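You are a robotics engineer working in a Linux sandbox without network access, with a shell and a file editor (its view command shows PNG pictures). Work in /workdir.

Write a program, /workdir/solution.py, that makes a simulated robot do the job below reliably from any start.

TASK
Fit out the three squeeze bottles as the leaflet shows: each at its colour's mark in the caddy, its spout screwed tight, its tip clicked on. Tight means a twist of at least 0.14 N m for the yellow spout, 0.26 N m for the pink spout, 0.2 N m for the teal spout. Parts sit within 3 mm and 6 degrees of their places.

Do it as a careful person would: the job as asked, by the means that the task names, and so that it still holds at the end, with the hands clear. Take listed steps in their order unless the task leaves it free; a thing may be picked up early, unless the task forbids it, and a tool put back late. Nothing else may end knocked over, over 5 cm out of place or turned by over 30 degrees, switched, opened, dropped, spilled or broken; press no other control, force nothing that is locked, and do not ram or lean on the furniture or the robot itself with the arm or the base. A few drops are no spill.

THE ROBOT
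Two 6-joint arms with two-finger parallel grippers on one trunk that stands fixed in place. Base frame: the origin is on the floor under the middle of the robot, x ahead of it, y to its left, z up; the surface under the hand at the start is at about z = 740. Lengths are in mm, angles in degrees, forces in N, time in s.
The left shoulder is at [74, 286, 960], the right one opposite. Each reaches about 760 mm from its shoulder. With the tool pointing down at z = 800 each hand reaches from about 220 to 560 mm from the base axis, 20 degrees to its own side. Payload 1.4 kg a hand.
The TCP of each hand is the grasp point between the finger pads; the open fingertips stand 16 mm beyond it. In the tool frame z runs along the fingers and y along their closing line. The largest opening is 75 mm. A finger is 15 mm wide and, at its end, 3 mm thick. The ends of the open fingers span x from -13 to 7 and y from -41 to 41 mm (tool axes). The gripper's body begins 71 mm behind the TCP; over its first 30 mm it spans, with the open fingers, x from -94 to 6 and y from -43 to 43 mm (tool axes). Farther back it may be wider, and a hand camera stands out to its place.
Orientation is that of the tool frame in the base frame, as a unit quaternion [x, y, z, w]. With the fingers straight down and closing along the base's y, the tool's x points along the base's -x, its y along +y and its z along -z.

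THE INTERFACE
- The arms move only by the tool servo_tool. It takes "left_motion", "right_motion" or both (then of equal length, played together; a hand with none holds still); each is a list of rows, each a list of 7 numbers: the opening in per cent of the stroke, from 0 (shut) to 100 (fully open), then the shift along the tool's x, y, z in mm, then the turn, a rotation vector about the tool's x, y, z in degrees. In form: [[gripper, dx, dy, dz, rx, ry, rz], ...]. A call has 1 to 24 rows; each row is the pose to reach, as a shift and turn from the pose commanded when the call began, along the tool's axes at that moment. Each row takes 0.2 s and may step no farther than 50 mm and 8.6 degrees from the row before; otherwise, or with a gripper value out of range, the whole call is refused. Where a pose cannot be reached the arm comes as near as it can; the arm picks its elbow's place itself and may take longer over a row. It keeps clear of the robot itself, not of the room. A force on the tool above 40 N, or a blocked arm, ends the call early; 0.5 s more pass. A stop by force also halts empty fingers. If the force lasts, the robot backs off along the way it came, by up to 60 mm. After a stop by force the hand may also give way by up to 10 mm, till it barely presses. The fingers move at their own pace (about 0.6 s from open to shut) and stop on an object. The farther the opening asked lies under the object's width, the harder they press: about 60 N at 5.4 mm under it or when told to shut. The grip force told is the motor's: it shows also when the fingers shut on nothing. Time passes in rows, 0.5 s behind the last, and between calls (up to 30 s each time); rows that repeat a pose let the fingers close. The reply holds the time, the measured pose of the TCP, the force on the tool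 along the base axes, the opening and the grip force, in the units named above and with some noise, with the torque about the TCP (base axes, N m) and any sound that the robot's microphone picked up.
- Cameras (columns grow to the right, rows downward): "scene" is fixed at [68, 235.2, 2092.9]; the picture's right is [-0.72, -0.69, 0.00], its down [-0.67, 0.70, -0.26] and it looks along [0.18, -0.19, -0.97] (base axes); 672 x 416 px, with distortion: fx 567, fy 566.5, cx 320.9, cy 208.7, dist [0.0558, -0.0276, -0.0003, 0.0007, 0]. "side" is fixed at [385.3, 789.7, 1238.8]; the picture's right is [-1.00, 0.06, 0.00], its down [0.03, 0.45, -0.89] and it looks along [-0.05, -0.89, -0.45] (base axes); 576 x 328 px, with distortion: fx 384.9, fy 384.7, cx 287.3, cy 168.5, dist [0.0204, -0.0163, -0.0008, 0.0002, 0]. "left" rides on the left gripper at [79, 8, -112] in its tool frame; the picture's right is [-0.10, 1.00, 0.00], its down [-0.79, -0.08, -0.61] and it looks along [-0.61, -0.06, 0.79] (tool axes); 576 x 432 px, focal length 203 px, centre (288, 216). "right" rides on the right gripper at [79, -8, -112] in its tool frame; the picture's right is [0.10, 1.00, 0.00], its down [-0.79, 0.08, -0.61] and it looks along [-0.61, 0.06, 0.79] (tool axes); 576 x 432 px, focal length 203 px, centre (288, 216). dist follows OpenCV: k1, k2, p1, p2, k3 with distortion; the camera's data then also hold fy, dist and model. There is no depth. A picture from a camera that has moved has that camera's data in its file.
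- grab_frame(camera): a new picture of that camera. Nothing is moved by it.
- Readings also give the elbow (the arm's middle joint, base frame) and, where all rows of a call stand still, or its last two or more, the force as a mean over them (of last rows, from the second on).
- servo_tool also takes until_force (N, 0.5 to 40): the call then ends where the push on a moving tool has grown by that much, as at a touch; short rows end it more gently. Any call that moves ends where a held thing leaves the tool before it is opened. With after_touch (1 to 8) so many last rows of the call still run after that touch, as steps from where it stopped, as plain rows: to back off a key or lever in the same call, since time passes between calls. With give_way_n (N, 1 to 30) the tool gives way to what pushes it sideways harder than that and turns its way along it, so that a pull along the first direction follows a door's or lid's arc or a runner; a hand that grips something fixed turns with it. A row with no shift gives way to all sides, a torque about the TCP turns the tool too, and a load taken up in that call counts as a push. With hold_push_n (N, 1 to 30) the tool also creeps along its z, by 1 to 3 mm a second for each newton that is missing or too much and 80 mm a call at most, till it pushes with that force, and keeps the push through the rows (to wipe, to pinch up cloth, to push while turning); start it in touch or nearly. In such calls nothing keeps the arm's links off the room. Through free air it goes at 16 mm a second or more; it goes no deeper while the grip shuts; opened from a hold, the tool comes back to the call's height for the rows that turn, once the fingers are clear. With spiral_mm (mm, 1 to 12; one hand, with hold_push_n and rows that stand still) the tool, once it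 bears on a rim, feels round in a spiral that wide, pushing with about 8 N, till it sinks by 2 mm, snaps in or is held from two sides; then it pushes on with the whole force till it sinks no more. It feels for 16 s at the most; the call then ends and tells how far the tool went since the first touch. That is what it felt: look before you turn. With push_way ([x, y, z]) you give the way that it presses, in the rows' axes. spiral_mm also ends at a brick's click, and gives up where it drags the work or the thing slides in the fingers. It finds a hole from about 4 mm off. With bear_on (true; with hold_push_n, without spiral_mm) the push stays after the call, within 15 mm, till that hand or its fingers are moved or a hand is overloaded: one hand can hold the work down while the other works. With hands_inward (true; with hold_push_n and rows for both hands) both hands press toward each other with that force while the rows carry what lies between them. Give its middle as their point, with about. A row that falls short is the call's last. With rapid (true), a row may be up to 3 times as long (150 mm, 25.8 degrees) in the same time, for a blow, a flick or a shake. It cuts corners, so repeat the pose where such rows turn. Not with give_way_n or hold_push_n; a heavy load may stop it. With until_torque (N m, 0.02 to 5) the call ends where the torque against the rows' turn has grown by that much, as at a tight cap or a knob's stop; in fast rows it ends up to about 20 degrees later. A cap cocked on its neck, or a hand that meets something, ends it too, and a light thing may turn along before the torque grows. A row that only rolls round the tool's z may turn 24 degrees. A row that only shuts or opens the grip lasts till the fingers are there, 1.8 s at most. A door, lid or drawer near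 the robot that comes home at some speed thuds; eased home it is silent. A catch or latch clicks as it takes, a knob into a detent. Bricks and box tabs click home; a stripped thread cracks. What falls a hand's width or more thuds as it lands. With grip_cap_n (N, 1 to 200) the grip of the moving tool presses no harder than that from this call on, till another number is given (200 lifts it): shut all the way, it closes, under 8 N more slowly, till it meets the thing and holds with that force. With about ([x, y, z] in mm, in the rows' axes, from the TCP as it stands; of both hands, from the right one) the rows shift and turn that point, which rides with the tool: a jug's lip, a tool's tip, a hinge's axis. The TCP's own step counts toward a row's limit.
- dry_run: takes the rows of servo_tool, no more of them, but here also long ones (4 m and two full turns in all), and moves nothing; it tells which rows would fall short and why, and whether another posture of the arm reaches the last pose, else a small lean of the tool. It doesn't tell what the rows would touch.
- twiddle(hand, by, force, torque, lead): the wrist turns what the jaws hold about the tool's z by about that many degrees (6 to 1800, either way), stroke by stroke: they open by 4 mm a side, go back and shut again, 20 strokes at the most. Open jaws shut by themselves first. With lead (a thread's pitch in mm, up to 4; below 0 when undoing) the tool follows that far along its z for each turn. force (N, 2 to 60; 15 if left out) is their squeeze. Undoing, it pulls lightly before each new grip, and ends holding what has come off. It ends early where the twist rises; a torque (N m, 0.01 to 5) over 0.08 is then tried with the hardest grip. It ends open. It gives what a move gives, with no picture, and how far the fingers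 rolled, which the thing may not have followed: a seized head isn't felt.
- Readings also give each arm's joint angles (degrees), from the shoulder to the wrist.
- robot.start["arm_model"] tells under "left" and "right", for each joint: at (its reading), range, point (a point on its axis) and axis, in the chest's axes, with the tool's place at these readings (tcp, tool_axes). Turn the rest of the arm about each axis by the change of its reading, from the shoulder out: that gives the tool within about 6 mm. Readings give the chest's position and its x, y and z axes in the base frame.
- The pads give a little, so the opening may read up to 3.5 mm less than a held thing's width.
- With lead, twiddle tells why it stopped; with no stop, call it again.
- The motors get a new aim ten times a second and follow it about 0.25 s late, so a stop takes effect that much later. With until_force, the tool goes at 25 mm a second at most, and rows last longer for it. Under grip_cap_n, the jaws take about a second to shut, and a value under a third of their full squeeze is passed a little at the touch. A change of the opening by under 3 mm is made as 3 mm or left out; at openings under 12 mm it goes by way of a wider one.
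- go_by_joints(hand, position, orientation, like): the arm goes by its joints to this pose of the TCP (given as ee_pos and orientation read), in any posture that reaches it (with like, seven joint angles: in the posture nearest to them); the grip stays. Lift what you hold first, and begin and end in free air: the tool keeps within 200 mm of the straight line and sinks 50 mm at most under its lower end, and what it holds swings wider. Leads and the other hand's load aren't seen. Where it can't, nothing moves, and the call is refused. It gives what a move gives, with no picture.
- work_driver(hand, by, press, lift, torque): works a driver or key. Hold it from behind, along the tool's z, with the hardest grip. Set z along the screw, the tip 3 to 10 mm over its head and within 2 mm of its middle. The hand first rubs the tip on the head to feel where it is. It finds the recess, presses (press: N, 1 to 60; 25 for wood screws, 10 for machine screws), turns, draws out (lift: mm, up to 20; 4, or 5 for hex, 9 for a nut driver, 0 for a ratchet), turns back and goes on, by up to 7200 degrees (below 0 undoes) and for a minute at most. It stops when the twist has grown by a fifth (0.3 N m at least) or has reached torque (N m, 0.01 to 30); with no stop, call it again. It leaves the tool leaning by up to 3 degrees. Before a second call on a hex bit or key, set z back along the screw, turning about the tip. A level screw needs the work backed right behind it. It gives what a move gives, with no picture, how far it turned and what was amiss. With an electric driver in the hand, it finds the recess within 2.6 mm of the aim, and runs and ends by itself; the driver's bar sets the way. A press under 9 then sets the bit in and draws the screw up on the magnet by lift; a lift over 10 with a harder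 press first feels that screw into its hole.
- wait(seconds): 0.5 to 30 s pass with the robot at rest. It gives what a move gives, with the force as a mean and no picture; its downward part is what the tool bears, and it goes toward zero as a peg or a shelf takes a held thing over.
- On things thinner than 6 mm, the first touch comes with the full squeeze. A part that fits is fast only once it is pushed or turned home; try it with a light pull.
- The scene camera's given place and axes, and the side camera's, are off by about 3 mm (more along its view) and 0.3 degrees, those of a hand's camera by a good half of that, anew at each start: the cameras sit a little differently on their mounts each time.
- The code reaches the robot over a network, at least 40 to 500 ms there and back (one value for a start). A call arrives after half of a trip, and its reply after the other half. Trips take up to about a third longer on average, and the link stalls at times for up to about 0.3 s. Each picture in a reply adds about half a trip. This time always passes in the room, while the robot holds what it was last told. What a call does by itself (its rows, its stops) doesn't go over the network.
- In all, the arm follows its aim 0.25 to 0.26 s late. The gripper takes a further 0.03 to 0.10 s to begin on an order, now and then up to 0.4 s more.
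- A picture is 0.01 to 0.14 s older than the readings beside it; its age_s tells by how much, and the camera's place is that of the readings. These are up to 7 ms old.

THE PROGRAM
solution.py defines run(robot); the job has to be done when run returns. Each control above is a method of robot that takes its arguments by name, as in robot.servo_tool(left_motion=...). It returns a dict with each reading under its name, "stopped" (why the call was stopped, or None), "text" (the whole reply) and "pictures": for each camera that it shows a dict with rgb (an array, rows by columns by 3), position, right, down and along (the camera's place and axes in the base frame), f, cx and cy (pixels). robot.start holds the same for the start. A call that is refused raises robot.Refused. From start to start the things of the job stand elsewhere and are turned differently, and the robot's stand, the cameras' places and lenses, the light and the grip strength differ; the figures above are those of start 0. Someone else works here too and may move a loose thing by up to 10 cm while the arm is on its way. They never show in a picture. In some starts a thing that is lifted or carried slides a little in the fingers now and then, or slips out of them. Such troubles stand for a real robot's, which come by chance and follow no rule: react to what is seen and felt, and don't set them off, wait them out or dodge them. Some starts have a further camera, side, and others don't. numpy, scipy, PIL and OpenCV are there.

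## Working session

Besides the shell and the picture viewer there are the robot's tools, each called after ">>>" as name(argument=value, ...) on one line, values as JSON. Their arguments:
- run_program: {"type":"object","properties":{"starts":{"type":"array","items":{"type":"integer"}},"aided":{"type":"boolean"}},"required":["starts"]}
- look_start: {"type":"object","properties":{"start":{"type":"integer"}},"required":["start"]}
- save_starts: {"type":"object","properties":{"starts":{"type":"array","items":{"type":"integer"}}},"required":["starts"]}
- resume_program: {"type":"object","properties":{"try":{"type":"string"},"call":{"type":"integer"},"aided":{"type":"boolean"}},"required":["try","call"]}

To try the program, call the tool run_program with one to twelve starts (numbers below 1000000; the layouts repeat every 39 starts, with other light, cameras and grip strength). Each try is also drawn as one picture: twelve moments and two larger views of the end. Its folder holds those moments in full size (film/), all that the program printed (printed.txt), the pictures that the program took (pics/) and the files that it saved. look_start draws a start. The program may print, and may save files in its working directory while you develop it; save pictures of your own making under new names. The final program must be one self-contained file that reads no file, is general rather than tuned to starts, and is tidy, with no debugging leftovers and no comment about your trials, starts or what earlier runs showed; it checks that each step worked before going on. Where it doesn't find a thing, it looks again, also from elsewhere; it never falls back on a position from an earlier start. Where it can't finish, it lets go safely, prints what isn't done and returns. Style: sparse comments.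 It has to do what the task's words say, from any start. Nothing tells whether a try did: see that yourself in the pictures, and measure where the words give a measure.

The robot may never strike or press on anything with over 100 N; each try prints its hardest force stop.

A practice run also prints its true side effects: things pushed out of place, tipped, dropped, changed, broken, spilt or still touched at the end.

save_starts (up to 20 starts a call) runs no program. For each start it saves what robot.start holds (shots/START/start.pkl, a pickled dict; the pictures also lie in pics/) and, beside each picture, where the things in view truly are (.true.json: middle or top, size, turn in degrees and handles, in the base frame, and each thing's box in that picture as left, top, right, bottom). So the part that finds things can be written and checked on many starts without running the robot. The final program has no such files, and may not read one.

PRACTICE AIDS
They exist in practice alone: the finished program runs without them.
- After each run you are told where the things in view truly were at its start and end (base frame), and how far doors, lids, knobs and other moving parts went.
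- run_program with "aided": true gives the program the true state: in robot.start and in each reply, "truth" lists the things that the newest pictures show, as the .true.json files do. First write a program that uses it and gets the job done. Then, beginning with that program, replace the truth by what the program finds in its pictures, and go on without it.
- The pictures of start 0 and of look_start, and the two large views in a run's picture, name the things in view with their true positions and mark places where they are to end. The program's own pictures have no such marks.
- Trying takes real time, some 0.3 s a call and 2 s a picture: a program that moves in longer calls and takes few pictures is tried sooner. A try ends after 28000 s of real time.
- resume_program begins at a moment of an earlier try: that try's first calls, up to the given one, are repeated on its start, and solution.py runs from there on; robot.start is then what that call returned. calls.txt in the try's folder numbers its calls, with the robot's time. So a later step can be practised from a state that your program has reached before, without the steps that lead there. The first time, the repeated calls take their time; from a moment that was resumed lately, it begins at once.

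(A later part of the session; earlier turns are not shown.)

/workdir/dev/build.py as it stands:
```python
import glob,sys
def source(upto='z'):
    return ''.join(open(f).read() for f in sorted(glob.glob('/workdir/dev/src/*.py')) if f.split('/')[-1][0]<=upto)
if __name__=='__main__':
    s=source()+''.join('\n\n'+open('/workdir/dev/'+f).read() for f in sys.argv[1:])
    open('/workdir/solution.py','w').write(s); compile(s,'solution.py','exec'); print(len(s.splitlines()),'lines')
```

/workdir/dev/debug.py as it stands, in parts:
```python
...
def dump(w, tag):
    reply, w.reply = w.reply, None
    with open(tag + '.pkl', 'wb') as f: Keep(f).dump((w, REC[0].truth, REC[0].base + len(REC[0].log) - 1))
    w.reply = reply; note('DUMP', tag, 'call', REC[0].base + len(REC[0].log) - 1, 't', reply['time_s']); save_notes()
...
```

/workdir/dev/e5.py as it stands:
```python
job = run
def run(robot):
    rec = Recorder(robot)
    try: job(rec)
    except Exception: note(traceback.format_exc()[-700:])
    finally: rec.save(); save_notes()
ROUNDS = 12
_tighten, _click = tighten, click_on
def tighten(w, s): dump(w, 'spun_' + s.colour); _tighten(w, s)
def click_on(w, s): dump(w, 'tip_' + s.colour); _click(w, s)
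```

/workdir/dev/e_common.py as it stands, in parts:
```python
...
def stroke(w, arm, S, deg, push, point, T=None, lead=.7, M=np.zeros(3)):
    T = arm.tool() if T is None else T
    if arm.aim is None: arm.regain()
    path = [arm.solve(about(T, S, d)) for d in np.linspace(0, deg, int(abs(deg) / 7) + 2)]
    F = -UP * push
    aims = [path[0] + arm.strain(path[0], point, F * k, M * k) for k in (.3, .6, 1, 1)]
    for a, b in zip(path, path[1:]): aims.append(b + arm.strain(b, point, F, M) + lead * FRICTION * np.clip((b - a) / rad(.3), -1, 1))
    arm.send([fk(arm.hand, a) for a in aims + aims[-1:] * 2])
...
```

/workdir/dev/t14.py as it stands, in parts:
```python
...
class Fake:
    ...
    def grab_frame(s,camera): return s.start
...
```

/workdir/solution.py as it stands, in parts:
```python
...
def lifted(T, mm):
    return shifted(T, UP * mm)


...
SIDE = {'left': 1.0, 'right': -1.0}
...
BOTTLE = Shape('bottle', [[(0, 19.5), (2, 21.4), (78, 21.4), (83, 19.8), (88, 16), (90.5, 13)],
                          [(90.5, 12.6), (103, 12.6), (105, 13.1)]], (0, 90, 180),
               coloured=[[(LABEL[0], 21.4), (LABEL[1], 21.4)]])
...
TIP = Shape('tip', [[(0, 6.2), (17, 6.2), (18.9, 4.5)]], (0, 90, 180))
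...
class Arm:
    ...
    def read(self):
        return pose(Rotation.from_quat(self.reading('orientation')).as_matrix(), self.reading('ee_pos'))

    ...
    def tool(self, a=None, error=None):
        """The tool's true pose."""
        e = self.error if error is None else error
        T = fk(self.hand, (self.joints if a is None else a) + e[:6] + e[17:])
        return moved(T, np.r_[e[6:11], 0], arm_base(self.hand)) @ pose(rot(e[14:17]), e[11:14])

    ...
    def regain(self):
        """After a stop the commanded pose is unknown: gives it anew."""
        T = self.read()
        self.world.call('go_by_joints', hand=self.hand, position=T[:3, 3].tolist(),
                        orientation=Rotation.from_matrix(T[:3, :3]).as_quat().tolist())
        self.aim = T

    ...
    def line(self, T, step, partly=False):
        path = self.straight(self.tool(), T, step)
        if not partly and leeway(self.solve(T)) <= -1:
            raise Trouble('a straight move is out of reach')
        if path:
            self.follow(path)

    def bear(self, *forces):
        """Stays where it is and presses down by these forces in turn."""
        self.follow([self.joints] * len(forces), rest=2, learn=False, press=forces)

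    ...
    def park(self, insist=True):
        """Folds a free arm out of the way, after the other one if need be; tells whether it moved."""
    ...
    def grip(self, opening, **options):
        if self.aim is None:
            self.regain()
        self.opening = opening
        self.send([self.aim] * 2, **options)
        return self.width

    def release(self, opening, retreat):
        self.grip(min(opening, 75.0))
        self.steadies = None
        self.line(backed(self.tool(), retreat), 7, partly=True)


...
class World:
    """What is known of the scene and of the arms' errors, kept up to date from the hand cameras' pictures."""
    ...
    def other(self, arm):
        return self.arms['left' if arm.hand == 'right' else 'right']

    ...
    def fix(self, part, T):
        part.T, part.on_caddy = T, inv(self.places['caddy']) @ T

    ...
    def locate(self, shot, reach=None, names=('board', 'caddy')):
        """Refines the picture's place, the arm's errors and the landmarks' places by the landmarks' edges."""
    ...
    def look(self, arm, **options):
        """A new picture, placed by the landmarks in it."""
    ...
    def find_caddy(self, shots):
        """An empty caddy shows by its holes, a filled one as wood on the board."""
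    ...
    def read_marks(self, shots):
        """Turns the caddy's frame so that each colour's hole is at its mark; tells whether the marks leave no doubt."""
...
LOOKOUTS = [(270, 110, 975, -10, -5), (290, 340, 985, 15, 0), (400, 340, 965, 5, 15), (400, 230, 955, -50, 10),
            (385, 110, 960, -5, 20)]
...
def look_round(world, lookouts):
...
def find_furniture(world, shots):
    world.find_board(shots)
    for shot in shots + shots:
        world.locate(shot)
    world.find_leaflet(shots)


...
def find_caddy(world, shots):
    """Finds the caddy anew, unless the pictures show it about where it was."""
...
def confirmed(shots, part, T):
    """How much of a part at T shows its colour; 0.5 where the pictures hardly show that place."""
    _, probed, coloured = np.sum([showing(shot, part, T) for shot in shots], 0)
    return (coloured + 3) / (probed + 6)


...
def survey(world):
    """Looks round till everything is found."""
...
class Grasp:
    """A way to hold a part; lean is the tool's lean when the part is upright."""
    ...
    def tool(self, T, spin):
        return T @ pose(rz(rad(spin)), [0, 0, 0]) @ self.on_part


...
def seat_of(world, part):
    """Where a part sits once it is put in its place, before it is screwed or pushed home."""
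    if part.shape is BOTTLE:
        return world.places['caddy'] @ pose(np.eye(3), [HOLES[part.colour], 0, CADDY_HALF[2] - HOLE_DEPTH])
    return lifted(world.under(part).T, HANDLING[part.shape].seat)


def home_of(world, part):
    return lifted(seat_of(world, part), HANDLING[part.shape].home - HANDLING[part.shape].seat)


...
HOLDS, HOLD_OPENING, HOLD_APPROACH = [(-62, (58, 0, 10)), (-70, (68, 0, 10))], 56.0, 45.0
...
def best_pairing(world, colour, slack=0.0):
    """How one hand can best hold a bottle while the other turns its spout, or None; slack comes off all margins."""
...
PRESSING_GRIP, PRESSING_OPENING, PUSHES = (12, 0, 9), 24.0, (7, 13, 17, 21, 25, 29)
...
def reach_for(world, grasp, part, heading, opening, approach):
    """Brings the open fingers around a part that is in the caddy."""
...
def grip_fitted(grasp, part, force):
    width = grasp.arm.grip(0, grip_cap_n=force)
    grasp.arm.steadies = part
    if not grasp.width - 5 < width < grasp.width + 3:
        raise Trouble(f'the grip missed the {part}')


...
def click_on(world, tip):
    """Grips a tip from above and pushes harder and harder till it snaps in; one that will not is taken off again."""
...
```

>>> resume_program(try="034_start1004", call=802, aided=true)

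```text
start 1004: the program ran to its end; ended at 1675 s after 33 calls; force stops 0; side effects: none; picture: runs/042_start1004/film.png
truly, at the start (base frame, mm): bottle caddy middle [485.0, 14.0, 767.0], turned 62.0 degrees; yellow squeeze bottle middle [410.0, 161.0, 801.0], turned -2.0 degrees; pink squeeze bottle middle [518.0, 191.0, 801.0], turned 159.0 degrees; teal squeeze bottle middle [377.0, 348.0, 761.0], turned 178.0 degrees; yellow spout middle [504.0, -233.0, 765.0], turned -1.0 degrees; yellow tip middle [371.0, -31.0, 755.0], turned -62.0 degrees; pink spout middle [362.0, -189.0, 765.0], turned -102.0 degrees; pink tip middle [307.0, 111.0, 746.0], turned 42.0 degrees; teal spout middle [457.0, -167.0, 765.0], turned 6.0 degrees; teal tip middle [348.0, 38.0, 755.0], turned 79.0 degrees; bottle board middle [417.0, 8.0, 744.0], turned -91.0 degrees; bottle leaflet middle [726.0, -89.0, 873.0], turned -94.0 degrees
truly, at the end (base frame, mm): bottle caddy middle [411.0, -63.0, 767.0], turned -18.0 degrees; yellow squeeze bottle middle [351.0, -45.0, 809.0], turned -16.0 degrees; pink squeeze bottle middle [410.0, -63.0, 809.0], turned 92.0 degrees; teal squeeze bottle middle [470.0, -82.0, 809.0], turned -6.0 degrees; yellow spout middle [351.0, -45.0, 870.0], turned 51.0 degrees; yellow tip middle [351.0, -45.0, 890.0], turned -80.0 degrees; pink spout middle [410.0, -63.0, 870.0], turned 51.0 degrees; pink tip middle [410.0, -63.0, 890.0], turned 52.0 degrees; teal spout middle [470.0, -82.0, 870.0], turned -152.0 degrees; teal tip middle [470.0, -82.0, 889.0], turned -58.0 degrees; bottle board middle [417.0, 8.0, 744.0], turned -91.0 degrees; bottle leaflet middle [726.0, -89.0, 873.0], turned -94.0 degrees
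start [409.4, -68.3, 892.7] [-1. -1. 27.] 11.5 None None [(848, 870, 891), (880, 889, 899)]
placed [470.6, -86.0, 903.8] [-1. -1. -1.] 23.6 None None [(849, 870, 891), (881, 890, 900)]
gripped [471.0, -85.4, 903.9] [ 0. -0.  0.] 11.8 None None [(849, 870, 891), (881, 890, 900)]
push 9 [470.4, -85.5, 902.1] [-2. -1.  5.] 11.8 None None [(849, 870, 891), (880, 890, 899)]
   unloaded [470.7, -85.2, 903.4] [-2. -1.  2.] 11.8 None None [(849, 870, 891), (880, 890, 900)]
   lifted [471.0, -85.5, 908.9] [-1. -1. -2.] 11.8 None None [(849, 870, 892), (885, 895, 904)]
push 12 [469.9, -84.5, 901.7] [ 2.  2. 12.] 11.8 None None [(849, 870, 891), (880, 889, 899)]
   unloaded [470.8, -84.8, 903.6] [-0.  0.  4.] 11.8 None None [(849, 870, 891), (880, 890, 899)]
   lifted [470.6, -85.0, 908.4] [-5. -3. -1.] 11.8 None None [(849, 870, 891), (886, 895, 905)]
push 14 [470.0, -84.4, 901.4] [ 1.  0. 14.] 11.8 None None [(849, 870, 891), (880, 889, 899)]
   unloaded [470.3, -84.3, 903.4] [-2. -1.  3.] 11.8 None None [(849, 870, 891), (880, 890, 900)]
   lifted [471.3, -84.5, 909.7] [-5. -3. -1.] 11.8 None None [(849, 870, 891), (887, 896, 906)]
push 16 [469.4, -84.8, 900.4] [ 1.  1. 14.] 11.8 snap None [(849, 870, 891), (879, 888, 898)]
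   unloaded [470.3, -84.6, 902.3] [-0. -0.  4.] 11.8 None None [(849, 870, 891), (879, 889, 898)]
   lifted [469.7, -83.8, 908.9] [-4. -3. -1.] 11.8 None None [(856, 877, 898), (886, 896, 905)]
end [471.3, -84.0, 902.4] [2. 1. 1.] 23.8 None None [(849, 870, 891), (879, 889, 898)]
```

```bash
cd /workdir; cat > dev/probe3.py <<'EOF'


def run(robot):
    robot.start['pictures'] = {h: robot.grab_frame(camera=h)['pictures'][h] for h in SIDE}
    world = World(robot)
    arm = world.arms['right']
    def show(tag, arm, c):
        r = world.reply; h = arm.hand
        tr = {t['name']: t for t in r['truth']}
        zs = [(int(t['foot_top_z'][0]), int(t['centre'][2]), int(t['foot_top_z'][1])) for t in (tr.get(c + ' spout'), tr.get(c + ' tip')) if t]
        print(tag, np.round(r.get(h + '_mean force', r[h + '_wrist_force'])), r.get('heard'), r['stopped'], zs)
        return zs
    arm.opening = 0.0
    arm.regain(); arm.bear(0); arm.grip(24.0); arm.line(lifted(arm.tool(), 70), 8)
    survey(world)
    for c in 'pink', 'teal':
        tip, bottle = world.parts[c, TIP], world.parts[c, BOTTLE]
        if c == 'teal':
            click_on(world, tip); print('teal snapped', tip.snapped)
        pairing = best_pairing(world, c) or best_pairing(world, c, 2.5)
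        holder = pairing.grasp.arm; arm = world.other(holder)
        reach_for(world, pairing.grasp, bottle, pairing.heading, HOLD_OPENING, HOLD_APPROACH); grip_fitted(pairing.grasp, bottle, 35)
        grasp = Grasp(arm, TIP, pairing.stroke.grasp.lean, PRESSING_GRIP)
        reach_for(world, grasp, tip, pairing.stroke.start - pairing.stroke.span / 2, PRESSING_OPENING, 35); grip_fitted(grasp, tip, 60)
        show('gripped', arm, c)
        for f in 3, 6, 9, 12, 15, 18, 22, 26:
            holder.bear(f); arm.bear(-f); zs = show('pull %d' % f, arm, c)
            if len(zs) == 2 and zs[1][1] - zs[0][1] > 23: break
        arm.bear(0); holder.bear(0); show('relaxed', arm, c)
        if zs[1][1] - zs[0][1] <= 23:
            for push in PUSHES[:4]:
                arm.bear(push - 3, push); show('push %d' % push, arm, c)
            arm.bear(10, 0)
        arm.release(PRESSING_OPENING, 35); arm.park(); holder.release(HOLD_OPENING, HOLD_APPROACH); world.look(holder); show('end', arm, c)
EOF
cat dev/final_034.py dev/probe3.py > solution.py
```

```text
(no output)
```

>>> resume_program(try="034_start1004", call=802, aided=true)

```text
start 1004: the program crashed; ended at 1739 s after 53 calls; force stops 0; side effects: none; picture: runs/043_start1004/film.png
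truly, at the start (base frame, mm): bottle caddy middle [485.0, 14.0, 767.0], turned 62.0 degrees; yellow squeeze bottle middle [410.0, 161.0, 801.0], turned -2.0 degrees; pink squeeze bottle middle [518.0, 191.0, 801.0], turned 159.0 degrees; teal squeeze bottle middle [377.0, 348.0, 761.0], turned 178.0 degrees; yellow spout middle [504.0, -233.0, 765.0], turned -1.0 degrees; yellow tip middle [371.0, -31.0, 755.0], turned -62.0 degrees; pink spout middle [362.0, -189.0, 765.0], turned -102.0 degrees; pink tip middle [307.0, 111.0, 746.0], turned 42.0 degrees; teal spout middle [457.0, -167.0, 765.0], turned 6.0 degrees; teal tip middle [348.0, 38.0, 755.0], turned 79.0 degrees; bottle board middle [417.0, 8.0, 744.0], turned -91.0 degrees; bottle leaflet middle [726.0, -89.0, 873.0], turned -94.0 degrees
truly, at the end (base frame, mm): bottle caddy middle [410.0, -63.0, 767.0], turned -18.0 degrees; yellow squeeze bottle middle [351.0, -45.0, 809.0], turned -16.0 degrees; pink squeeze bottle middle [410.0, -63.0, 809.0], turned 92.0 degrees; teal squeeze bottle middle [469.0, -82.0, 809.0], turned -6.0 degrees; yellow spout middle [351.0, -45.0, 870.0], turned 51.0 degrees; yellow tip middle [351.0, -45.0, 890.0], turned -80.0 degrees; pink spout middle [410.0, -63.0, 870.0], turned 51.0 degrees; pink tip middle [410.0, -63.0, 890.0], turned 52.0 degrees; teal spout middle [469.0, -82.0, 870.0], turned -152.0 degrees; teal tip middle [470.0, -82.0, 890.0], turned -58.0 degrees; bottle board middle [417.0, 8.0, 744.0], turned -91.0 degrees; bottle leaflet middle [726.0, -89.0, 873.0], turned -94.0 degrees
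Not found: pink spout, yellow spout, teal spout, pink tip, yellow tip, teal tip, the marks on the caddy
Traceback (most recent call last):
  File "solution.py", line 2775, in run
    pairing = best_pairing(world, c) or best_pairing(world, c, 2.5)
              ~~~~~~~~~~~~^^^^^^^^^^
  File "solution.py", line 1865, in best_pairing
    stroke = best_stroke(world, world.other(arm), world.parts[colour, SPOUT],
  File "solution.py", line 1835, in best_stroke
    radial = bearing(spout.T[:3, 3] - arm_base(arm.hand))
                     ~~~~~~~^^^^^^^
TypeError: 'NoneType' object is not subscriptable
```

```bash
cd /workdir; sed -n 135,396p dev/src/e_world.py; cat dev/t75.py
```

```text
        self.places['caddy'] = shifted(self.places['caddy'], shift)
        self.loosen('caddy', 4, 3)
        self.update_parts()

    def snap(self, arm):
        """A new picture of that hand's camera, placed by the arm's readings alone."""
        shot = Shot(self.robot.grab_frame(camera=arm.hand)['pictures'][arm.hand])
        a = ik(arm.hand, shot.T @ inv(arm.given_camera))
        shot.arm, shot.joints = arm, arm.joints if a is None else a - BACKLASH * arm.last_way
        shot.T = arm.tool(shot.joints) @ arm.camera
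        other = self.other(arm)
        shot.cover([apply(arm.tool(shot.joints), P) for P in hand_pieces(arm.width)], 2)
        shot.cover([c + r * box_points((-0.8,) * 3, (0.8,) * 3, 2)
                    for c, r in zip(*arm_balls(other.hand, other.joints))], 2)
        if not other.held:
            pieces = hand_pieces(other.width) + [other.camera[:3, 3] + box_points((-85, -14, -28), (20, 14, 4), 30)]
            shot.cover([apply(other.tool(), P) for P in pieces], 4)
        self.note_solids(shot)
        return shot

    def note_solids(self, shot):
        """Tells a picture what may stand in its line of sight."""
        shot.solids = [(part, part.T) for part in self.parts.values() if part.T is not None]
        shot.boxes, other = [], self.other(shot.arm)
        if self.places['caddy'] is not None:
            shot.boxes.append(('caddy', self.places['caddy'], -CADDY_HALF[None], CADDY_HALF[None]))
        if other.held:
            low, high = hand_boxes(other.width)
            shot.boxes += [('hand', other.tool() @ np.diag([1, side, 1, 1]), low - 1, high + 1) for side in (1, -1)]

    def foresee(self, arm, T):
        """A picture without content, as the open hand would take it at the pose T."""
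        shot = copy.copy(arm.blank)
        shot.arm, shot.T = arm, T @ arm.camera
        self.note_solids(shot)
        return shot

    def landmark_edges(self, shot, name, reach):
        """The points of a landmark near which the picture has an edge, with their normals and offsets."""
        (P, along, outward), weights, least = self.LANDMARKS[name]
        T = self.places[name]
        P = apply(T, P)
        seen = shot.sees(P, but=(name,), rim=3)
        n = shot.normals(P[seen], along[seen] @ T[:3, :3].T, outward[seen] @ T[:3, :3].T)
        offset, ok = shot.edges(P[seen], n, weights, reach, least)
        shot.found[name] = (ok & (np.abs(offset) < 1.5)).sum(), seen.sum()
        return P[seen][ok], n[ok], offset[ok]

    def locate(self, shot, reach=None, names=('board', 'caddy')):
        """Refines the picture's place, the arm's errors and the landmarks' places by the landmarks' edges."""
        arm, slot = shot.arm, self.SLOT[shot.arm.hand]
        play = slice(slot.stop - 6, slot.stop)
        kept = 0.97 * np.exp(-np.degrees(np.abs(shot.joints - arm.seen_at).max()) / 12)
        arm.seen_at = shot.joints
        self.errors[play] *= kept
        self.spread[play, :] *= kept
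        self.spread[:, play] *= kept
        self.spread[play, play] += np.diag(ARM_SPREAD[17:] ** 2) * (1 - kept ** 2)
        names = [name for name in names if self.places[name] is not None]
        errors, places = self.errors.copy(), dict(self.places)
        shot.T = arm.tool(shot.joints) @ arm.camera
        lever = np.zeros((6, 58))
        for i, nudge in enumerate(np.diag(ARM_SPREAD / 1000)):
            T = arm.tool(shot.joints, arm.error + nudge) @ arm.camera
            lever[:, slot.start + i] = np.r_[T[:3, 3] - shot.eye, rotvec(T[:3, :3] @ shot.T[:3, :3].T)] / nudge[i]
        if reach is None:
            doubt = np.sqrt(np.diag(lever @ self.spread @ lever.T))
            reach = np.clip(2.5 * shot.f * (doubt[:3].max() / 250 + doubt[3:].max()), 5, 24)
        prior, change, shot.found = np.linalg.inv(self.spread), np.zeros(58), {}
        for reach in np.geomspace(reach, 2, 3 + int(reach / 6)):
            rows, offsets = [np.zeros((0, 58))], [[]]
            for name in names:
                P, n, offset = self.landmark_edges(shot, name, reach)
                g = shot.slope(P, n)
                J = -np.c_[g, cross(P - shot.eye, g)] @ lever
                J[:, self.SLOT[name]] = np.c_[g, cross(P - self.places[name][:3, 3], g)]
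                rows.append(J)
                offsets.append(offset)
            J, offset, step = np.vstack(rows), np.concatenate(offsets), np.zeros(58)
            for scale in (reach, reach / 2, reach / 3, reach / 3):
                w = trust(J @ step - offset, scale) / max(reach / 4, 1.0) ** 2
                H = prior + J.T @ (J * w[:, None])
                step = np.linalg.solve(H, J.T @ (w * offset) - prior @ change)
            change += step
            self.errors[:46] = errors[:46] + change[:46]
            for name in ('board', 'caddy'):
                if places[name] is not None:
                    self.places[name] = moved(places[name], change[self.SLOT[name]], places[name][:3, 3])
            shot.T = arm.tool(shot.joints) @ arm.camera
        self.spread = np.linalg.inv(H)
        self.update_parts()
        self.note_solids(shot)
        return shot

    def remember(self):
        return self.errors.copy(), self.spread.copy(), dict(self.places)

    def restore(self, memory):
        self.errors[:], self.spread, self.places = (each.copy() for each in memory)
        self.update_parts()

    def support(self, shot):
        """How far a picture bears out the caddy's outline and the colours of what stands in it."""
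        found, seen = shot.found['caddy']
        _, probed, coloured = np.sum([(0, 0, 0)] + [showing(shot, part, part.T) for part in self.fitted()], 0)
        return (found + coloured / 2 + 10) / (seen + probed / 2 + 15)

    def follow_caddy(self, shot):
        """Tries whether the caddy has been pushed a little, and keeps the place that the picture bears out best."""
        start = self.remember()
        best = max(self.support(shot) + 0.13, 0.45), start, shot.T, shot.found
        for shift in [*circle(6) * 7, *circle(9) * 15]:
            self.restore(start)
            self.shift_caddy(shift)
            self.note_solids(shot)
            self.locate(shot, reach=6)
            best = max(best, (self.support(shot), self.remember(), shot.T, shot.found), key=lambda option: option[0])
        _, memory, shot.T, shot.found = best
        self.restore(memory)
        self.note_solids(shot)
        if memory is not start: note('caddy followed', self.places['caddy'][:3, 3] - start[2]['caddy'][:3, 3], best[0])

    def look(self, arm, **options):
        """A new picture, placed by the landmarks in it."""
        before = self.remember()
        shot = self.locate(self.snap(arm), **options)
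        if shot.found.get('caddy', (0, 0))[1] < 30 or unit(local(self.places['caddy'], shot.eye))[2] < 0.35:
            return shot
        if self.support(shot) < 0.62:
            self.follow_caddy(shot)
        found, seen = shot.found['caddy']
        if seen > 50 and found < (0.1 * seen if self.fitted() else 0.25 * seen - 6):
            note('belied', found, seen)
            self.restore(before)
            raise Trouble('the caddy is not where it was')
        return shot

    def find_board(self, shots):
        grey, seen, P = mosaic(shots, BOARD_TOP, greyness)
        wood = np.percentile(grey[seen & (np.abs(P[..., 1]) < 450) & (P[..., 0] > 230) & (P[..., 0] < 600)], 20)
        T = best_match(np.clip((grey - wood) / -wood, 0, 1) * seen + 0.3 * ~seen, P, board_template,
                       range(-180, 0, 5), P[..., 0] > 280)
        self.set_place('board', shifted(T, -UP * BOARD_HALF[2]), np.array([20, 20, 0, 0, 0, rad(4)]))

    def find_leaflet(self, shots):
        blue, seen, P = mosaic(shots, TABLE, lambda rgb: np.log(rgb[..., 2] + 10))
        board = np.abs(local(self.places['board'], P))[..., :2] - BOARD_HALF[:2]
        seen &= board.max(2) > 6
        wood = np.percentile(blue[seen & (board.max(2) < 60)], 40)
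        self.places['leaflet'] = best_match(np.clip(blue - wood, 0, 0.6) * seen + 0.15 * ~seen, P, leaflet_template,
                                            range(-135, -44, 2), P[..., 0] > self.places['board'][0, 3] + 60)

    def find_caddy(self, shots):
        """An empty caddy shows by its holes, a filled one as wood on the board."""
        measure, template = ((lambda rgb: -greyness(rgb), block_template) if self.fitted() else
                             (lambda rgb: np.log(rgb[..., 0] + 15), caddy_template))
        image, seen, P = mosaic(shots, BOARD_TOP + 2 * CADDY_HALF[2], measure)
        near = (np.abs(local(self.places['board'], P))[..., :2] < BOARD_HALF[:2] + 110).all(2)
        T = best_match(np.where(seen, image, np.median(image[seen])), P, template, range(-180, 0, 4), near)
        self.set_place('caddy', shifted(T, -UP * CADDY_HALF[2]), np.r_[[6.0] * 3, rad([5, 5, 4])])

    def read_marks(self, shots):
        """Turns the caddy's frame so that each colour's hole is at its mark; tells whether the marks leave no doubt."""
        votes = {}
        for turn in (0, np.pi):
            T = self.places['caddy'] @ pose(rz(turn), [0, 0, 0])
            seen = coloured = 0.0
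            for shot in shots:
                slant = -(local(T, shot.eye)[1] + CADDY_HALF[1]) / norm(shot.eye - T[:3, 3])
                for colour in ('pink', 'teal') if slant > 0.15 else ():
                    P = apply(T, grid(HOLES[colour] + np.arange(-12, 13, 6), [-CADDY_HALF[1] - 0.5], [-4, 0, 4]))
                    P = P[shot.sees(P, but=('caddy',))]
                    if len(P):
                        seen += slant * len(P)
                        coloured += slant * shot.sample(shot.project(P), shot.colour_mask(colour)).sum()
            votes[turn] = (coloured - 0.25 * seen) / (seen + 10)
        if votes[np.pi] > votes[0]:
            self.places['caddy'] = self.places['caddy'] @ pose(rz(np.pi), [0, 0, 0])
            self.update_parts()
        return abs(votes[0] - votes[np.pi]) > 0.08

    def level_caddy(self):
        """A caddy that is seen nearly flat on the board or the table stands exactly so."""
        T = self.places['caddy']
        foot = min((TABLE, BOARD_TOP), key=lambda z: abs(T[2, 3] - CADDY_HALF[2] - z))
        if angle(T[:3, 2], UP) < 2.0:
            T = pose(rz(np.arctan2(T[1, 0], T[0, 0])), [*T[:2, 3], foot + CADDY_HALF[2]])
            self.set_place('caddy', T, np.array([2, 2, 0, 0, 0, rad(1)]))

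    def ground(self, P, but=()):
        """Each point's distance from everything but the parts and the arms."""
        d = box_distance(P, STAND, STAND_HALF)
        if 'floor' not in but:
            d = np.minimum(d, P[:, 2] - TABLE)
        if self.places['board'] is not None and 'floor' not in but:
            d = np.minimum(d, box_distance(P + 50 * UP, self.places['board'], BOARD_HALF + 50 * UP))
        if self.places['leaflet'] is not None and 'leaflet' not in but:
            d = np.minimum(d, box_distance(P, self.places['leaflet'] @ SHEET, SHEET_HALF))
        if self.places['caddy'] is not None and 'caddy' not in but:
            d = np.minimum(d, Caddy.distance(local(self.places['caddy'], P)))
        return d

    def distance(self, P, but=()):
        """Each point's distance from everything but the arms; parts that are far off count as balls."""
        parts = [part for part in self.parts.values() if part.T is not None and part not in but]
        rough = distances(np.reshape([part.middle for part in parts], (-1, 3)), P)
        rough -= np.array([part.shape.span for part in parts])[:, None]
        for i in np.flatnonzero(rough.min(1) < 30):
            near = rough[i] < 30
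            rough[i, near] = parts[i].shape.distance(local(parts[i].T, P[near]))
        return np.minimum(self.ground(P, but), rough.min(0, initial=np.inf))

    def gap(self, *given, **named):
        return self.gaps(*given, **named).min()

    def gaps(self, arm, a, but=(), opening=None, load=None, beside=None):
        """The room around each point of an arm at the joint angles a; beside is the other arm's body."""
        own = hand_points(arm.hand, arm.width if opening is None else opening)
        raised = np.outer(own[:, 2] > 8, UP * FINGERTIP_ALLOWANCE)
        if load is not None:
            own, raised = np.concatenate([own, load]), np.concatenate([raised, 0 * load])
        balls, radii = (each[3:] for each in arm_balls(arm.hand, a))
        hand = apply(arm.tool(a), own) + raised
        P = np.concatenate([hand, balls])
        d = np.minimum(self.distance(P, but), box_distance(P, TRUNK, TRUNK_HALF))
        d = np.minimum(d, box_distance(P, SHOULDERS, SHOULDERS_HALF))
        if beside is not None:
            # The robot itself keeps its links apart by its readings, whatever their errors.
            as_read = np.concatenate([apply(fk(arm.hand, a), own), balls])
            d = np.minimum(d, (distances(beside.centres, as_read) - beside.radii[:, None]).min(0) - 8)
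            Q = np.concatenate([local(beside.tool, hand), local(beside.tool_read, balls)])
            apart = norm(Q - [0, 0, -90], axis=1) - 135
            near = apart < 70
            if near.any():
                apart[near] = hand_distance(Q[near], beside.width) - 2
            apart[len(hand):] -= 6
            d = np.minimum(d, apart)
        d[len(hand):] -= radii
        return d

    def floor(self, P):
        return np.where((np.abs(local(self.places['board'], P)[:, :2]) < BOARD_HALF[:2]).all(1), BOARD_TOP, TABLE)

    def resting(self, part, T0, mm=20.0, tilt=None):
        """What is expected of a loose part: it touches the ground, near T0, and has the given tilt if there is one."""
        middle = UP * part.shape.length / 2

        def prior(T):
            gap = self.ground(apply(T, part.shape.cloud), but=('leaflet',)).min()
            terms = [[gap / 0.3], (apply(T, middle) - apply(T0, middle)) / mm, (T[:3, 2] - T0[:3, 2]) / 0.3]
            if tilt is not None:
                terms.append(T[:2, 2] / 0.003 if tilt in (0, 180) else [(angle(T[:3, 2], UP) - tilt) / 0.5])
            return np.concatenate(terms)
        return prior

    def rest_tilt(self, part, T):
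        """The tilt of a part that rests on level ground; None where it is propped on something."""
        tilt = min(part.shape.rests, key=lambda t: abs(t - angle(T[:3, 2], UP)))
        P = apply(T, part.shape.cloud)
        beside = self.distance(P, but=(part, 'floor')).min()
        propped = np.ptp(self.floor(np.vstack([P + 3 * d for d in circle(4)]))) > 0 or beside < 4
        return None if propped and abs(tilt - angle(T[:3, 2], UP)) > 6 else tilt
"""replays the first survey: t75.py srcdir runs..."""
import build,glob,sys,re
d=sys.argv[1]
build.source=lambda: ''.join(open(f).read() for f in sorted(glob.glob(f'/workdir/dev/{d}/*.py')))
from replay import *
import replay
for run_ in sys.argv[2:]:
    R=Replay(run_.split('/')[-1]);REC[0]=None;w=World(R);NOTES.clear()
    try: survey(w)
    except Done: pass
    G=true_frame(w,R);o=[]
    for p in w.parts.values():
        t=R.truth.get(str(p).replace('bottle','squeeze bottle'))
        o.append('--' if p.T is None else '%.0f/%.0f'%(norm(apply(G,p.middle)-t['centre']),min(abs(p.tilt-t['tilt']),abs(180-p.tilt-t['tilt']) if p.shape is TIP else 999))+('(%.2f)'%p.score if p.score<.55 else ''))
    print(run_.split('/')[-1],*o,flush=True)
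```

```bash
cd /workdir; python - <<'EOF'
s = open('dev/probe3.py').read()
s = s.replace("def run(robot):\n", "def job(robot):\n").replace("    survey(world)\n", "    survey(world)\n    dump(world, 'surveyed')\n    return\n")
open('dev/probe4.py', 'w').write(s)
EOF
cd dev; python build.py debug.py e5.py; cat probe4.py >> ../solution.py
```

```text
2930 lines
```

>>> resume_program(try="034_start1004", call=802, aided=true)

```text
start 1004: the program ran to its end; ended at 1738 s after 53 calls; force stops 0; side effects: none; picture: runs/044_start1004/film.png
truly, at the start (base frame, mm): bottle caddy middle [485.0, 14.0, 767.0], turned 62.0 degrees; yellow squeeze bottle middle [410.0, 161.0, 801.0], turned -2.0 degrees; pink squeeze bottle middle [518.0, 191.0, 801.0], turned 159.0 degrees; teal squeeze bottle middle [377.0, 348.0, 761.0], turned 178.0 degrees; yellow spout middle [504.0, -233.0, 765.0], turned -1.0 degrees; yellow tip middle [371.0, -31.0, 755.0], turned -62.0 degrees; pink spout middle [362.0, -189.0, 765.0], turned -102.0 degrees; pink tip middle [307.0, 111.0, 746.0], turned 42.0 degrees; teal spout middle [457.0, -167.0, 765.0], turned 6.0 degrees; teal tip middle [348.0, 38.0, 755.0], turned 79.0 degrees; bottle board middle [417.0, 8.0, 744.0], turned -91.0 degrees; bottle leaflet middle [726.0, -89.0, 873.0], turned -94.0 degrees
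truly, at the end (base frame, mm): bottle caddy middle [410.0, -63.0, 767.0], turned -18.0 degrees; yellow squeeze bottle middle [351.0, -45.0, 809.0], turned -16.0 degrees; pink squeeze bottle middle [410.0, -63.0, 809.0], turned 92.0 degrees; teal squeeze bottle middle [469.0, -82.0, 809.0], turned -6.0 degrees; yellow spout middle [351.0, -45.0, 870.0], turned 51.0 degrees; yellow tip middle [351.0, -45.0, 890.0], turned -80.0 degrees; pink spout middle [410.0, -63.0, 870.0], turned 51.0 degrees; pink tip middle [410.0, -63.0, 890.0], turned 52.0 degrees; teal spout middle [469.0, -82.0, 870.0], turned -152.0 degrees; teal tip middle [470.0, -82.0, 890.0], turned -58.0 degrees; bottle board middle [417.0, 8.0, 744.0], turned -91.0 degrees; bottle leaflet middle [726.0, -89.0, 873.0], turned -94.0 degrees
Not found: pink spout, yellow spout, teal spout, pink tip, yellow tip, teal tip, the marks on the caddy
```

```bash
cd /workdir; cat >> dev/probe3.py <<'EOF'
_find = World.find_caddy
def _filled(w, shots):
    w.fitted = lambda: [1]
    _find(w, shots)
    del w.fitted
World.find_caddy = _filled
EOF
cat dev/final_034.py dev/probe3.py > solution.py
```

```text
(no output)
```

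>>> resume_program(try="034_start1004", call=802, aided=true)

```text
start 1004: the program crashed; ended at 1738 s after 53 calls; force stops 0; side effects: none; picture: runs/045_start1004/film.png
truly, at the start (base frame, mm): bottle caddy middle [485.0, 14.0, 767.0], turned 62.0 degrees; yellow squeeze bottle middle [410.0, 161.0, 801.0], turned -2.0 degrees; pink squeeze bottle middle [518.0, 191.0, 801.0], turned 159.0 degrees; teal squeeze bottle middle [377.0, 348.0, 761.0], turned 178.0 degrees; yellow spout middle [504.0, -233.0, 765.0], turned -1.0 degrees; yellow tip middle [371.0, -31.0, 755.0], turned -62.0 degrees; pink spout middle [362.0, -189.0, 765.0], turned -102.0 degrees; pink tip middle [307.0, 111.0, 746.0], turned 42.0 degrees; teal spout middle [457.0, -167.0, 765.0], turned 6.0 degrees; teal tip middle [348.0, 38.0, 755.0], turned 79.0 degrees; bottle board middle [417.0, 8.0, 744.0], turned -91.0 degrees; bottle leaflet middle [726.0, -89.0, 873.0], turned -94.0 degrees
truly, at the end (base frame, mm): bottle caddy middle [410.0, -63.0, 767.0], turned -18.0 degrees; yellow squeeze bottle middle [351.0, -45.0, 809.0], turned -16.0 degrees; pink squeeze bottle middle [410.0, -63.0, 809.0], turned 92.0 degrees; teal squeeze bottle middle [469.0, -82.0, 809.0], turned -6.0 degrees; yellow spout middle [351.0, -45.0, 870.0], turned 51.0 degrees; yellow tip middle [351.0, -45.0, 890.0], turned -80.0 degrees; pink spout middle [410.0, -63.0, 870.0], turned 51.0 degrees; pink tip middle [410.0, -63.0, 890.0], turned 52.0 degrees; teal spout middle [469.0, -82.0, 870.0], turned -152.0 degrees; teal tip middle [470.0, -82.0, 890.0], turned -58.0 degrees; bottle board middle [417.0, 8.0, 744.0], turned -91.0 degrees; bottle leaflet middle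 [726.0, -89.0, 873.0], turned -94.0 degrees
Not found: pink spout, yellow spout, teal spout, pink tip, yellow tip, teal tip
Traceback (most recent call last):
  File "solution.py", line 2775, in run
    pairing = best_pairing(world, c) or best_pairing(world, c, 2.5)
              ~~~~~~~~~~~~^^^^^^^^^^
  File "solution.py", line 1865, in best_pairing
    stroke = best_stroke(world, world.other(arm), world.parts[colour, SPOUT],
  File "solution.py", line 1835, in best_stroke
    radial = bearing(spout.T[:3, 3] - arm_base(arm.hand))
                     ~~~~~~~^^^^^^^
TypeError: 'NoneType' object is not subscriptable
```

```bash
cd /workdir; grep -n -A8 "^def supported\|^def seat_of\|^def home_of" dev/src/*.py | cut -d- -f3- ; python - <<'EOF'
s = open('dev/probe3.py').read()
s = s.replace("    survey(world)\n", """    shots = look_round(world, LOOKOUTS); find_furniture(world, shots); find_caddy(world, shots)
    for shot in shots: world.locate(shot, reach=4)
    print('marks', world.read_marks(shots))
    for part in world.parts.values():
        world.fix(part, seat_of(world, part) if part.shape is TIP else home_of(world, part)); part.done = part.shape is not TIP
    print([round(confirmed(shots, p, p.T), 2) for p in world.parts.values()])
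    assert min(confirmed(shots, p, p.T) for p in world.parts.values()) > 0.4
""")
open('dev/probe3.py', 'w').write(s)
EOF
cat dev/final_034.py dev/probe3.py > solution.py
```

```text
dev/src/h_plan.py:85:def supported(world, part):
    return part.shape is BOTTLE or world.under(part).on_caddy is not None


dev/src/h_plan.py:89:def seat_of(world, part):
    """Where a part sits once it is put in its place, before it is screwed or pushed home."""
    if part.shape is BOTTLE:
        return world.places['caddy'] @ pose(np.eye(3), [HOLES[part.colour], 0, CADDY_HALF[2] - HOLE_DEPTH])
    return lifted(world.under(part).T, HANDLING[part.shape].seat)


dev/src/h_plan.py:96:def home_of(world, part):
    return lifted(seat_of(world, part), HANDLING[part.shape].home - HANDLING[part.shape].seat)


def free_spots(world, part, hands, count):
    """Level places with room around them, first those near the part and handy for these hands."""
    radius = part.shape.span
    spots = grid(np.arange(235, 620, 15), np.arange(-450, 451, 15), [TABLE + 5])
    beyond = np.abs(local(world.places['board'], spots)[:, :2]) - BOARD_HALF[:2]
```

>>> resume_program(try="034_start1004", call=802, aided=true)

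```text
start 1004: the program crashed; ended at 1673 s after 27 calls; force stops 0; side effects: none; picture: runs/046_start1004/film.png
truly, at the start (base frame, mm): bottle caddy middle [485.0, 14.0, 767.0], turned 62.0 degrees; yellow squeeze bottle middle [410.0, 161.0, 801.0], turned -2.0 degrees; pink squeeze bottle middle [518.0, 191.0, 801.0], turned 159.0 degrees; teal squeeze bottle middle [377.0, 348.0, 761.0], turned 178.0 degrees; yellow spout middle [504.0, -233.0, 765.0], turned -1.0 degrees; yellow tip middle [371.0, -31.0, 755.0], turned -62.0 degrees; pink spout middle [362.0, -189.0, 765.0], turned -102.0 degrees; pink tip middle [307.0, 111.0, 746.0], turned 42.0 degrees; teal spout middle [457.0, -167.0, 765.0], turned 6.0 degrees; teal tip middle [348.0, 38.0, 755.0], turned 79.0 degrees; bottle board middle [417.0, 8.0, 744.0], turned -91.0 degrees; bottle leaflet middle [726.0, -89.0, 873.0], turned -94.0 degrees
truly, at the end (base frame, mm): bottle caddy middle [410.0, -63.0, 767.0], turned -18.0 degrees; yellow squeeze bottle middle [351.0, -45.0, 809.0], turned -16.0 degrees; pink squeeze bottle middle [410.0, -63.0, 809.0], turned 92.0 degrees; teal squeeze bottle middle [469.0, -82.0, 809.0], turned -6.0 degrees; yellow spout middle [351.0, -45.0, 870.0], turned 51.0 degrees; yellow tip middle [351.0, -45.0, 890.0], turned -80.0 degrees; pink spout middle [410.0, -63.0, 870.0], turned 51.0 degrees; pink tip middle [410.0, -63.0, 890.0], turned 52.0 degrees; teal spout middle [469.0, -82.0, 870.0], turned -152.0 degrees; teal tip middle [470.0, -82.0, 890.0], turned -58.0 degrees; bottle board middle [417.0, 8.0, 744.0], turned -91.0 degrees; bottle leaflet middle [726.0, -89.0, 873.0], turned -94.0 degrees
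marks True
[np.float64(0.01), np.float64(0.01), np.float64(0.01), np.float64(0.01), np.float64(0.02), np.float64(0.01), np.float64(0.03), np.float64(0.02), np.float64(0.02)]
Traceback (most recent call last):
  File "solution.py", line 2776, in run
    assert min(confirmed(shots, p, p.T) for p in world.parts.values()) > 0.4
           ^^^^^^^^^^^^^^^^^^^^^^^^^^^^^^^^^^^^^^^^^^^^^^^^^^^^^^^^^^^^^^^^^
AssertionError
```

```bash
cd /workdir; cp dev/final_034.py solution.py; cd dev; cat replay.py; sed -n 1,58p src/e_world.py; cat build.py; cat ed.py
```

```text
import build,pickle,sys,time;exec(build.source());exec(open('/workdir/dev/debug.py').read())
class Done(BaseException): pass
class Replay:
    class Refused(Exception): pass
    def __init__(s,run):
        s.L=pickle.load(open(f'/workdir/runs/{run}/log.pkl','rb'));s.i=0;s.truth={};s.start=s.next('start')
    def next(s,name):
        if s.i>=len(s.L): raise Done
        n,k,r=s.L[s.i];s.i+=1
        if n!=name: print('diverged at',s.i,n,name);raise Done
        if isinstance(r,str): raise s.Refused(r)
        r=dict(r)
        for t in r.get('truth',[]): s.truth[t['name']]=t
        if 'pictures' in r: r['pictures']={c:dict(p,rgb=cv2.imdecode(p['rgb'],1)) for c,p in r['pictures'].items()}
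        return r
    def __getattr__(s,name): return lambda **k:s.next(name)
def rd(r,h): return pose(Rotation.from_quat(r[h+'_orientation']).as_matrix(),r[h+'_ee_pos'])
def row(x): return pose(rot(rad(x[4:7])),x[1:4])


# ---------------------------------------------------------------- where things are

def mosaic(shots, z, measure, step=4.0):
    """The pictures' mean view from above of the plane at height z, with the place of each cell."""
    P = grid(np.arange(100, 860, step), np.arange(-640, 640, step), [z]).reshape(int(760 / step), -1, 3)
    total, count = np.zeros(P.shape[:2], np.float32), np.zeros(P.shape[:2], np.float32)
    for shot in shots:
        uv = shot.project(P)
        weight = shot.in_clear(uv) * (local(shot.T, P)[..., 2] > 50) * (300 / norm(P - shot.eye, axis=2)) ** 4
        total += measure(shot.sample(uv)) * weight
        count += weight
    return total / np.maximum(count, 1e-6), count > 0.005, P


def best_match(image, P, template, yaws, allowed=True):
    """Slides a template, a function of its own x and y, over a mosaic; gives the pose that matches best."""
    step = P[1, 0, 0] - P[0, 0, 0]
    span = np.arange(-85, 86) * step
    cells = grid(span, span, [0])
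    best = -np.inf, None
    for yaw in yaws:
        kernel = template(*(cells @ rz(rad(yaw)))[:, :2].T).reshape(len(span), -1).astype(np.float32)
        score = cv2.filter2D(image.astype(np.float32), -1, kernel, borderType=cv2.BORDER_CONSTANT)
        score = np.where(allowed, score, -np.inf)
        at = np.unravel_index(score.argmax(), score.shape)
        if score[at] > best[0]:
            best = score[at], pose(rz(rad(yaw)), P[at])
    return best[1]


def contrast(inside, outside):
    return inside / inside.sum() - outside / outside.sum()


def board_template(x, y):
    beyond = np.maximum(np.abs(x) - BOARD_HALF[0], np.abs(y) - BOARD_HALF[1])
    return contrast((beyond < 0) & (beyond > -35), (beyond > 0) & (beyond < 30))


def caddy_template(x, y):
    hole = np.min([np.hypot(x - h, y) for h in HOLES.values()], 0)
    return contrast((hole > HOLE_RADIUS + 2) & (hole < 35), hole < HOLE_RADIUS - 2)


def block_template(x, y):
    beyond = np.maximum(np.abs(x) - CADDY_HALF[0], np.abs(y) - CADDY_HALF[1])
    return contrast((beyond < 0) & (beyond > -12), (beyond > 12) & (beyond < 36))


def leaflet_template(x, y):
    beside = np.abs(x) - SHEET_HALF[0]
    return contrast((beside < 0) & (y > 0) & (y < 40), (beside < 30) & (y > -30) & (y < 30) & ((y < 0) | (beside > 8)))


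def greyness(rgb):
    return rgb @ GREY / (rgb.sum(-1) + 20)
import glob,sys
def source(upto='z'):
    return ''.join(open(f).read() for f in sorted(glob.glob('/workdir/dev/src/*.py')) if f.split('/')[-1][0]<=upto)
if __name__=='__main__':
    s=source()+''.join('\n\n'+open('/workdir/dev/'+f).read() for f in sys.argv[1:])
    open('/workdir/solution.py','w').write(s); compile(s,'solution.py','exec'); print(len(s.splitlines()),'lines')
def sub(p,a,b):
    p=p if '/' in p else '/workdir/dev/src/'+p
    s=open(p).read(); assert s.count(a)>=1,(p,a); open(p,'w').write(s.replace(a,b))
def between(p,a,b,new):
    """Replaces from the start of a up to (not including) b."""
    p=p if '/' in p else '/workdir/dev/src/'+p
    s=open(p).read(); i=s.index(a); j=s.index(b,i+1) if b else len(s); open(p,'w').write(s[:i]+new+s[j:])
```

```bash
cd /workdir/dev; sed -n 95,149p src/f_parts.py; grep -n -A16 "^def showing" src/c_pictures.py; grep -l "caddy is not where" ../runs/0[23]*/printed.txt
```

```text
    chosen = [ranked[0]]
    while len(chosen) < 5:
        others = [b for b in ranked if all(b.shot is not c.shot for c in chosen)
                  and b.area(point) > FACE_AREA[shape][0] / 2]
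        novelty = [min(angle(b.ray, c.ray) for c in chosen) * len(b.pixels) ** 0.5 * (1 if b.whole else 0.15)
                   for b in others]
        if not others or len(chosen) > 1 and max(novelty) < 60:
            break
        chosen.append(others[np.argmax(novelty)])
    if len(chosen) < 2:
        return 0.0, None
    views = []
    for blob in chosen:
        half = int(np.abs(blob.pixels - blob.uv).max() * 1.5) + 6
        corner, window = blob.uv.round().astype(int) - half, np.zeros((2 * half, 2 * half), np.uint8)
        window[tuple((blob.pixels - corner).T[::-1])] = 1
        views.append((blob, corner, window))
    guesses = []
    for axis in AXES:
        T = pose(frame(axis), point - axis * shape.coloured[0][:, 2].mean())
        match, shift = likeness(shape, T, views)
        guesses.append((match, shifted(T, shift)))
    guesses.sort(key=lambda g: -g[0])
    shots, tried, best = list(dict.fromkeys(b.shot for b in chosen + ranked))[:7], [], (0.0, None)
    for match, T in guesses:
        if len(tried) == 4 or match < max(0.4, guesses[0][0] - 0.15):
            break
        if any(angle(T[:3, 2], axis) < 50 for axis in tried):
            continue
        tried.append(T[:3, 2])
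        T, _ = fit_part(part, T, shots, lambda T: np.zeros(1), (3, 2))
        afloat = abs(world.ground(apply(T, shape.cloud), but=('leaflet',)).min())
        T, share = fit_part(part, T, shots, world.resting(part, T, tilt=world.rest_tilt(part, T)), (2, 2, 1.5))
        score = (likeness(shape, T, views)[0] + share) / 2 - 0.02 * max(afloat - 3, 0)
        score -= 0.06 * (shape is not TIP and T[2, 2] < -0.9)
        note('   cand', part, likeness(shape, T, views)[0], share, afloat, angle(T[:3, 2], UP))
        best = max(best, (score, T), key=lambda b: b[0])
    return best


def find_parts(world, shots, least):
    """Looks in the pictures for the parts whose places are unknown."""
    for colour in HOLES:
        missing = [part for part in world.parts.values() if part.colour == colour and part.T is None]
        if not missing:
            continue
        seen = sightings(world, [blob for shot in shots for blob in blobs_of(world, shot, colour)])[:8]
        options = [(*recognise(world, part, *sighting), part, sighting[0], len(sighting[1]))
                   for part in missing for sighting in seen]
        taken = []
        for score, T, part, point, _ in sorted(options, key=lambda o: -o[0] - 0.02 * min(o[4], 5)):
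            if score > least and part.T is None and all(norm(point - other) > 15 for other in taken):
                part.T = T
                part.score = score  # dev
                taken.append(point)
206:def showing(shot, part, T):
207-    """The share of a part's outline that is in view, how many pixels inside should show its colour, and how many do."""
208-    if local(shot.T, T[:3, 3])[2] < 60:
209-        return 0.0, 0, 0
210-    P, n, coloured = outline(shot, part.shape, T)
211-    seen = in_view(shot, part, P, n)
212-    inside = (shot.project(P) - 2 * n)[seen & coloured]
213-    if len(inside):
214-        inside = inside[shot.sample(inside, cv2.erode(paint(shot, part.shape, T, 0, shot.size), np.ones((3, 3)))) > 0]
215-    return seen.mean(), len(inside), shot.sample(inside, shot.colour_mask(part.colour)).sum() if len(inside) else 0
216-
217-
218-def overlap(shot, part, T):
219-    """How well a part at T covers the patch of its colour there, from 0 to 1."""
220-    painted = paint(shot, part.shape, T, 0, shot.size)
221-    free = cv2.dilate(painted, np.ones((25, 25))) & (shot.lit > shot.covered)
222-    for other, place in shot.solids:
../runs/021_start2/printed.txt
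../runs/024_start0/printed.txt
../runs/024_start16/printed.txt
../runs/024_start2/printed.txt
../runs/024_start3/printed.txt
../runs/027_start11/printed.txt
../runs/027_start15/printed.txt
../runs/027_start24/printed.txt
../runs/027_start7/printed.txt
../runs/034_start1010/printed.txt
```

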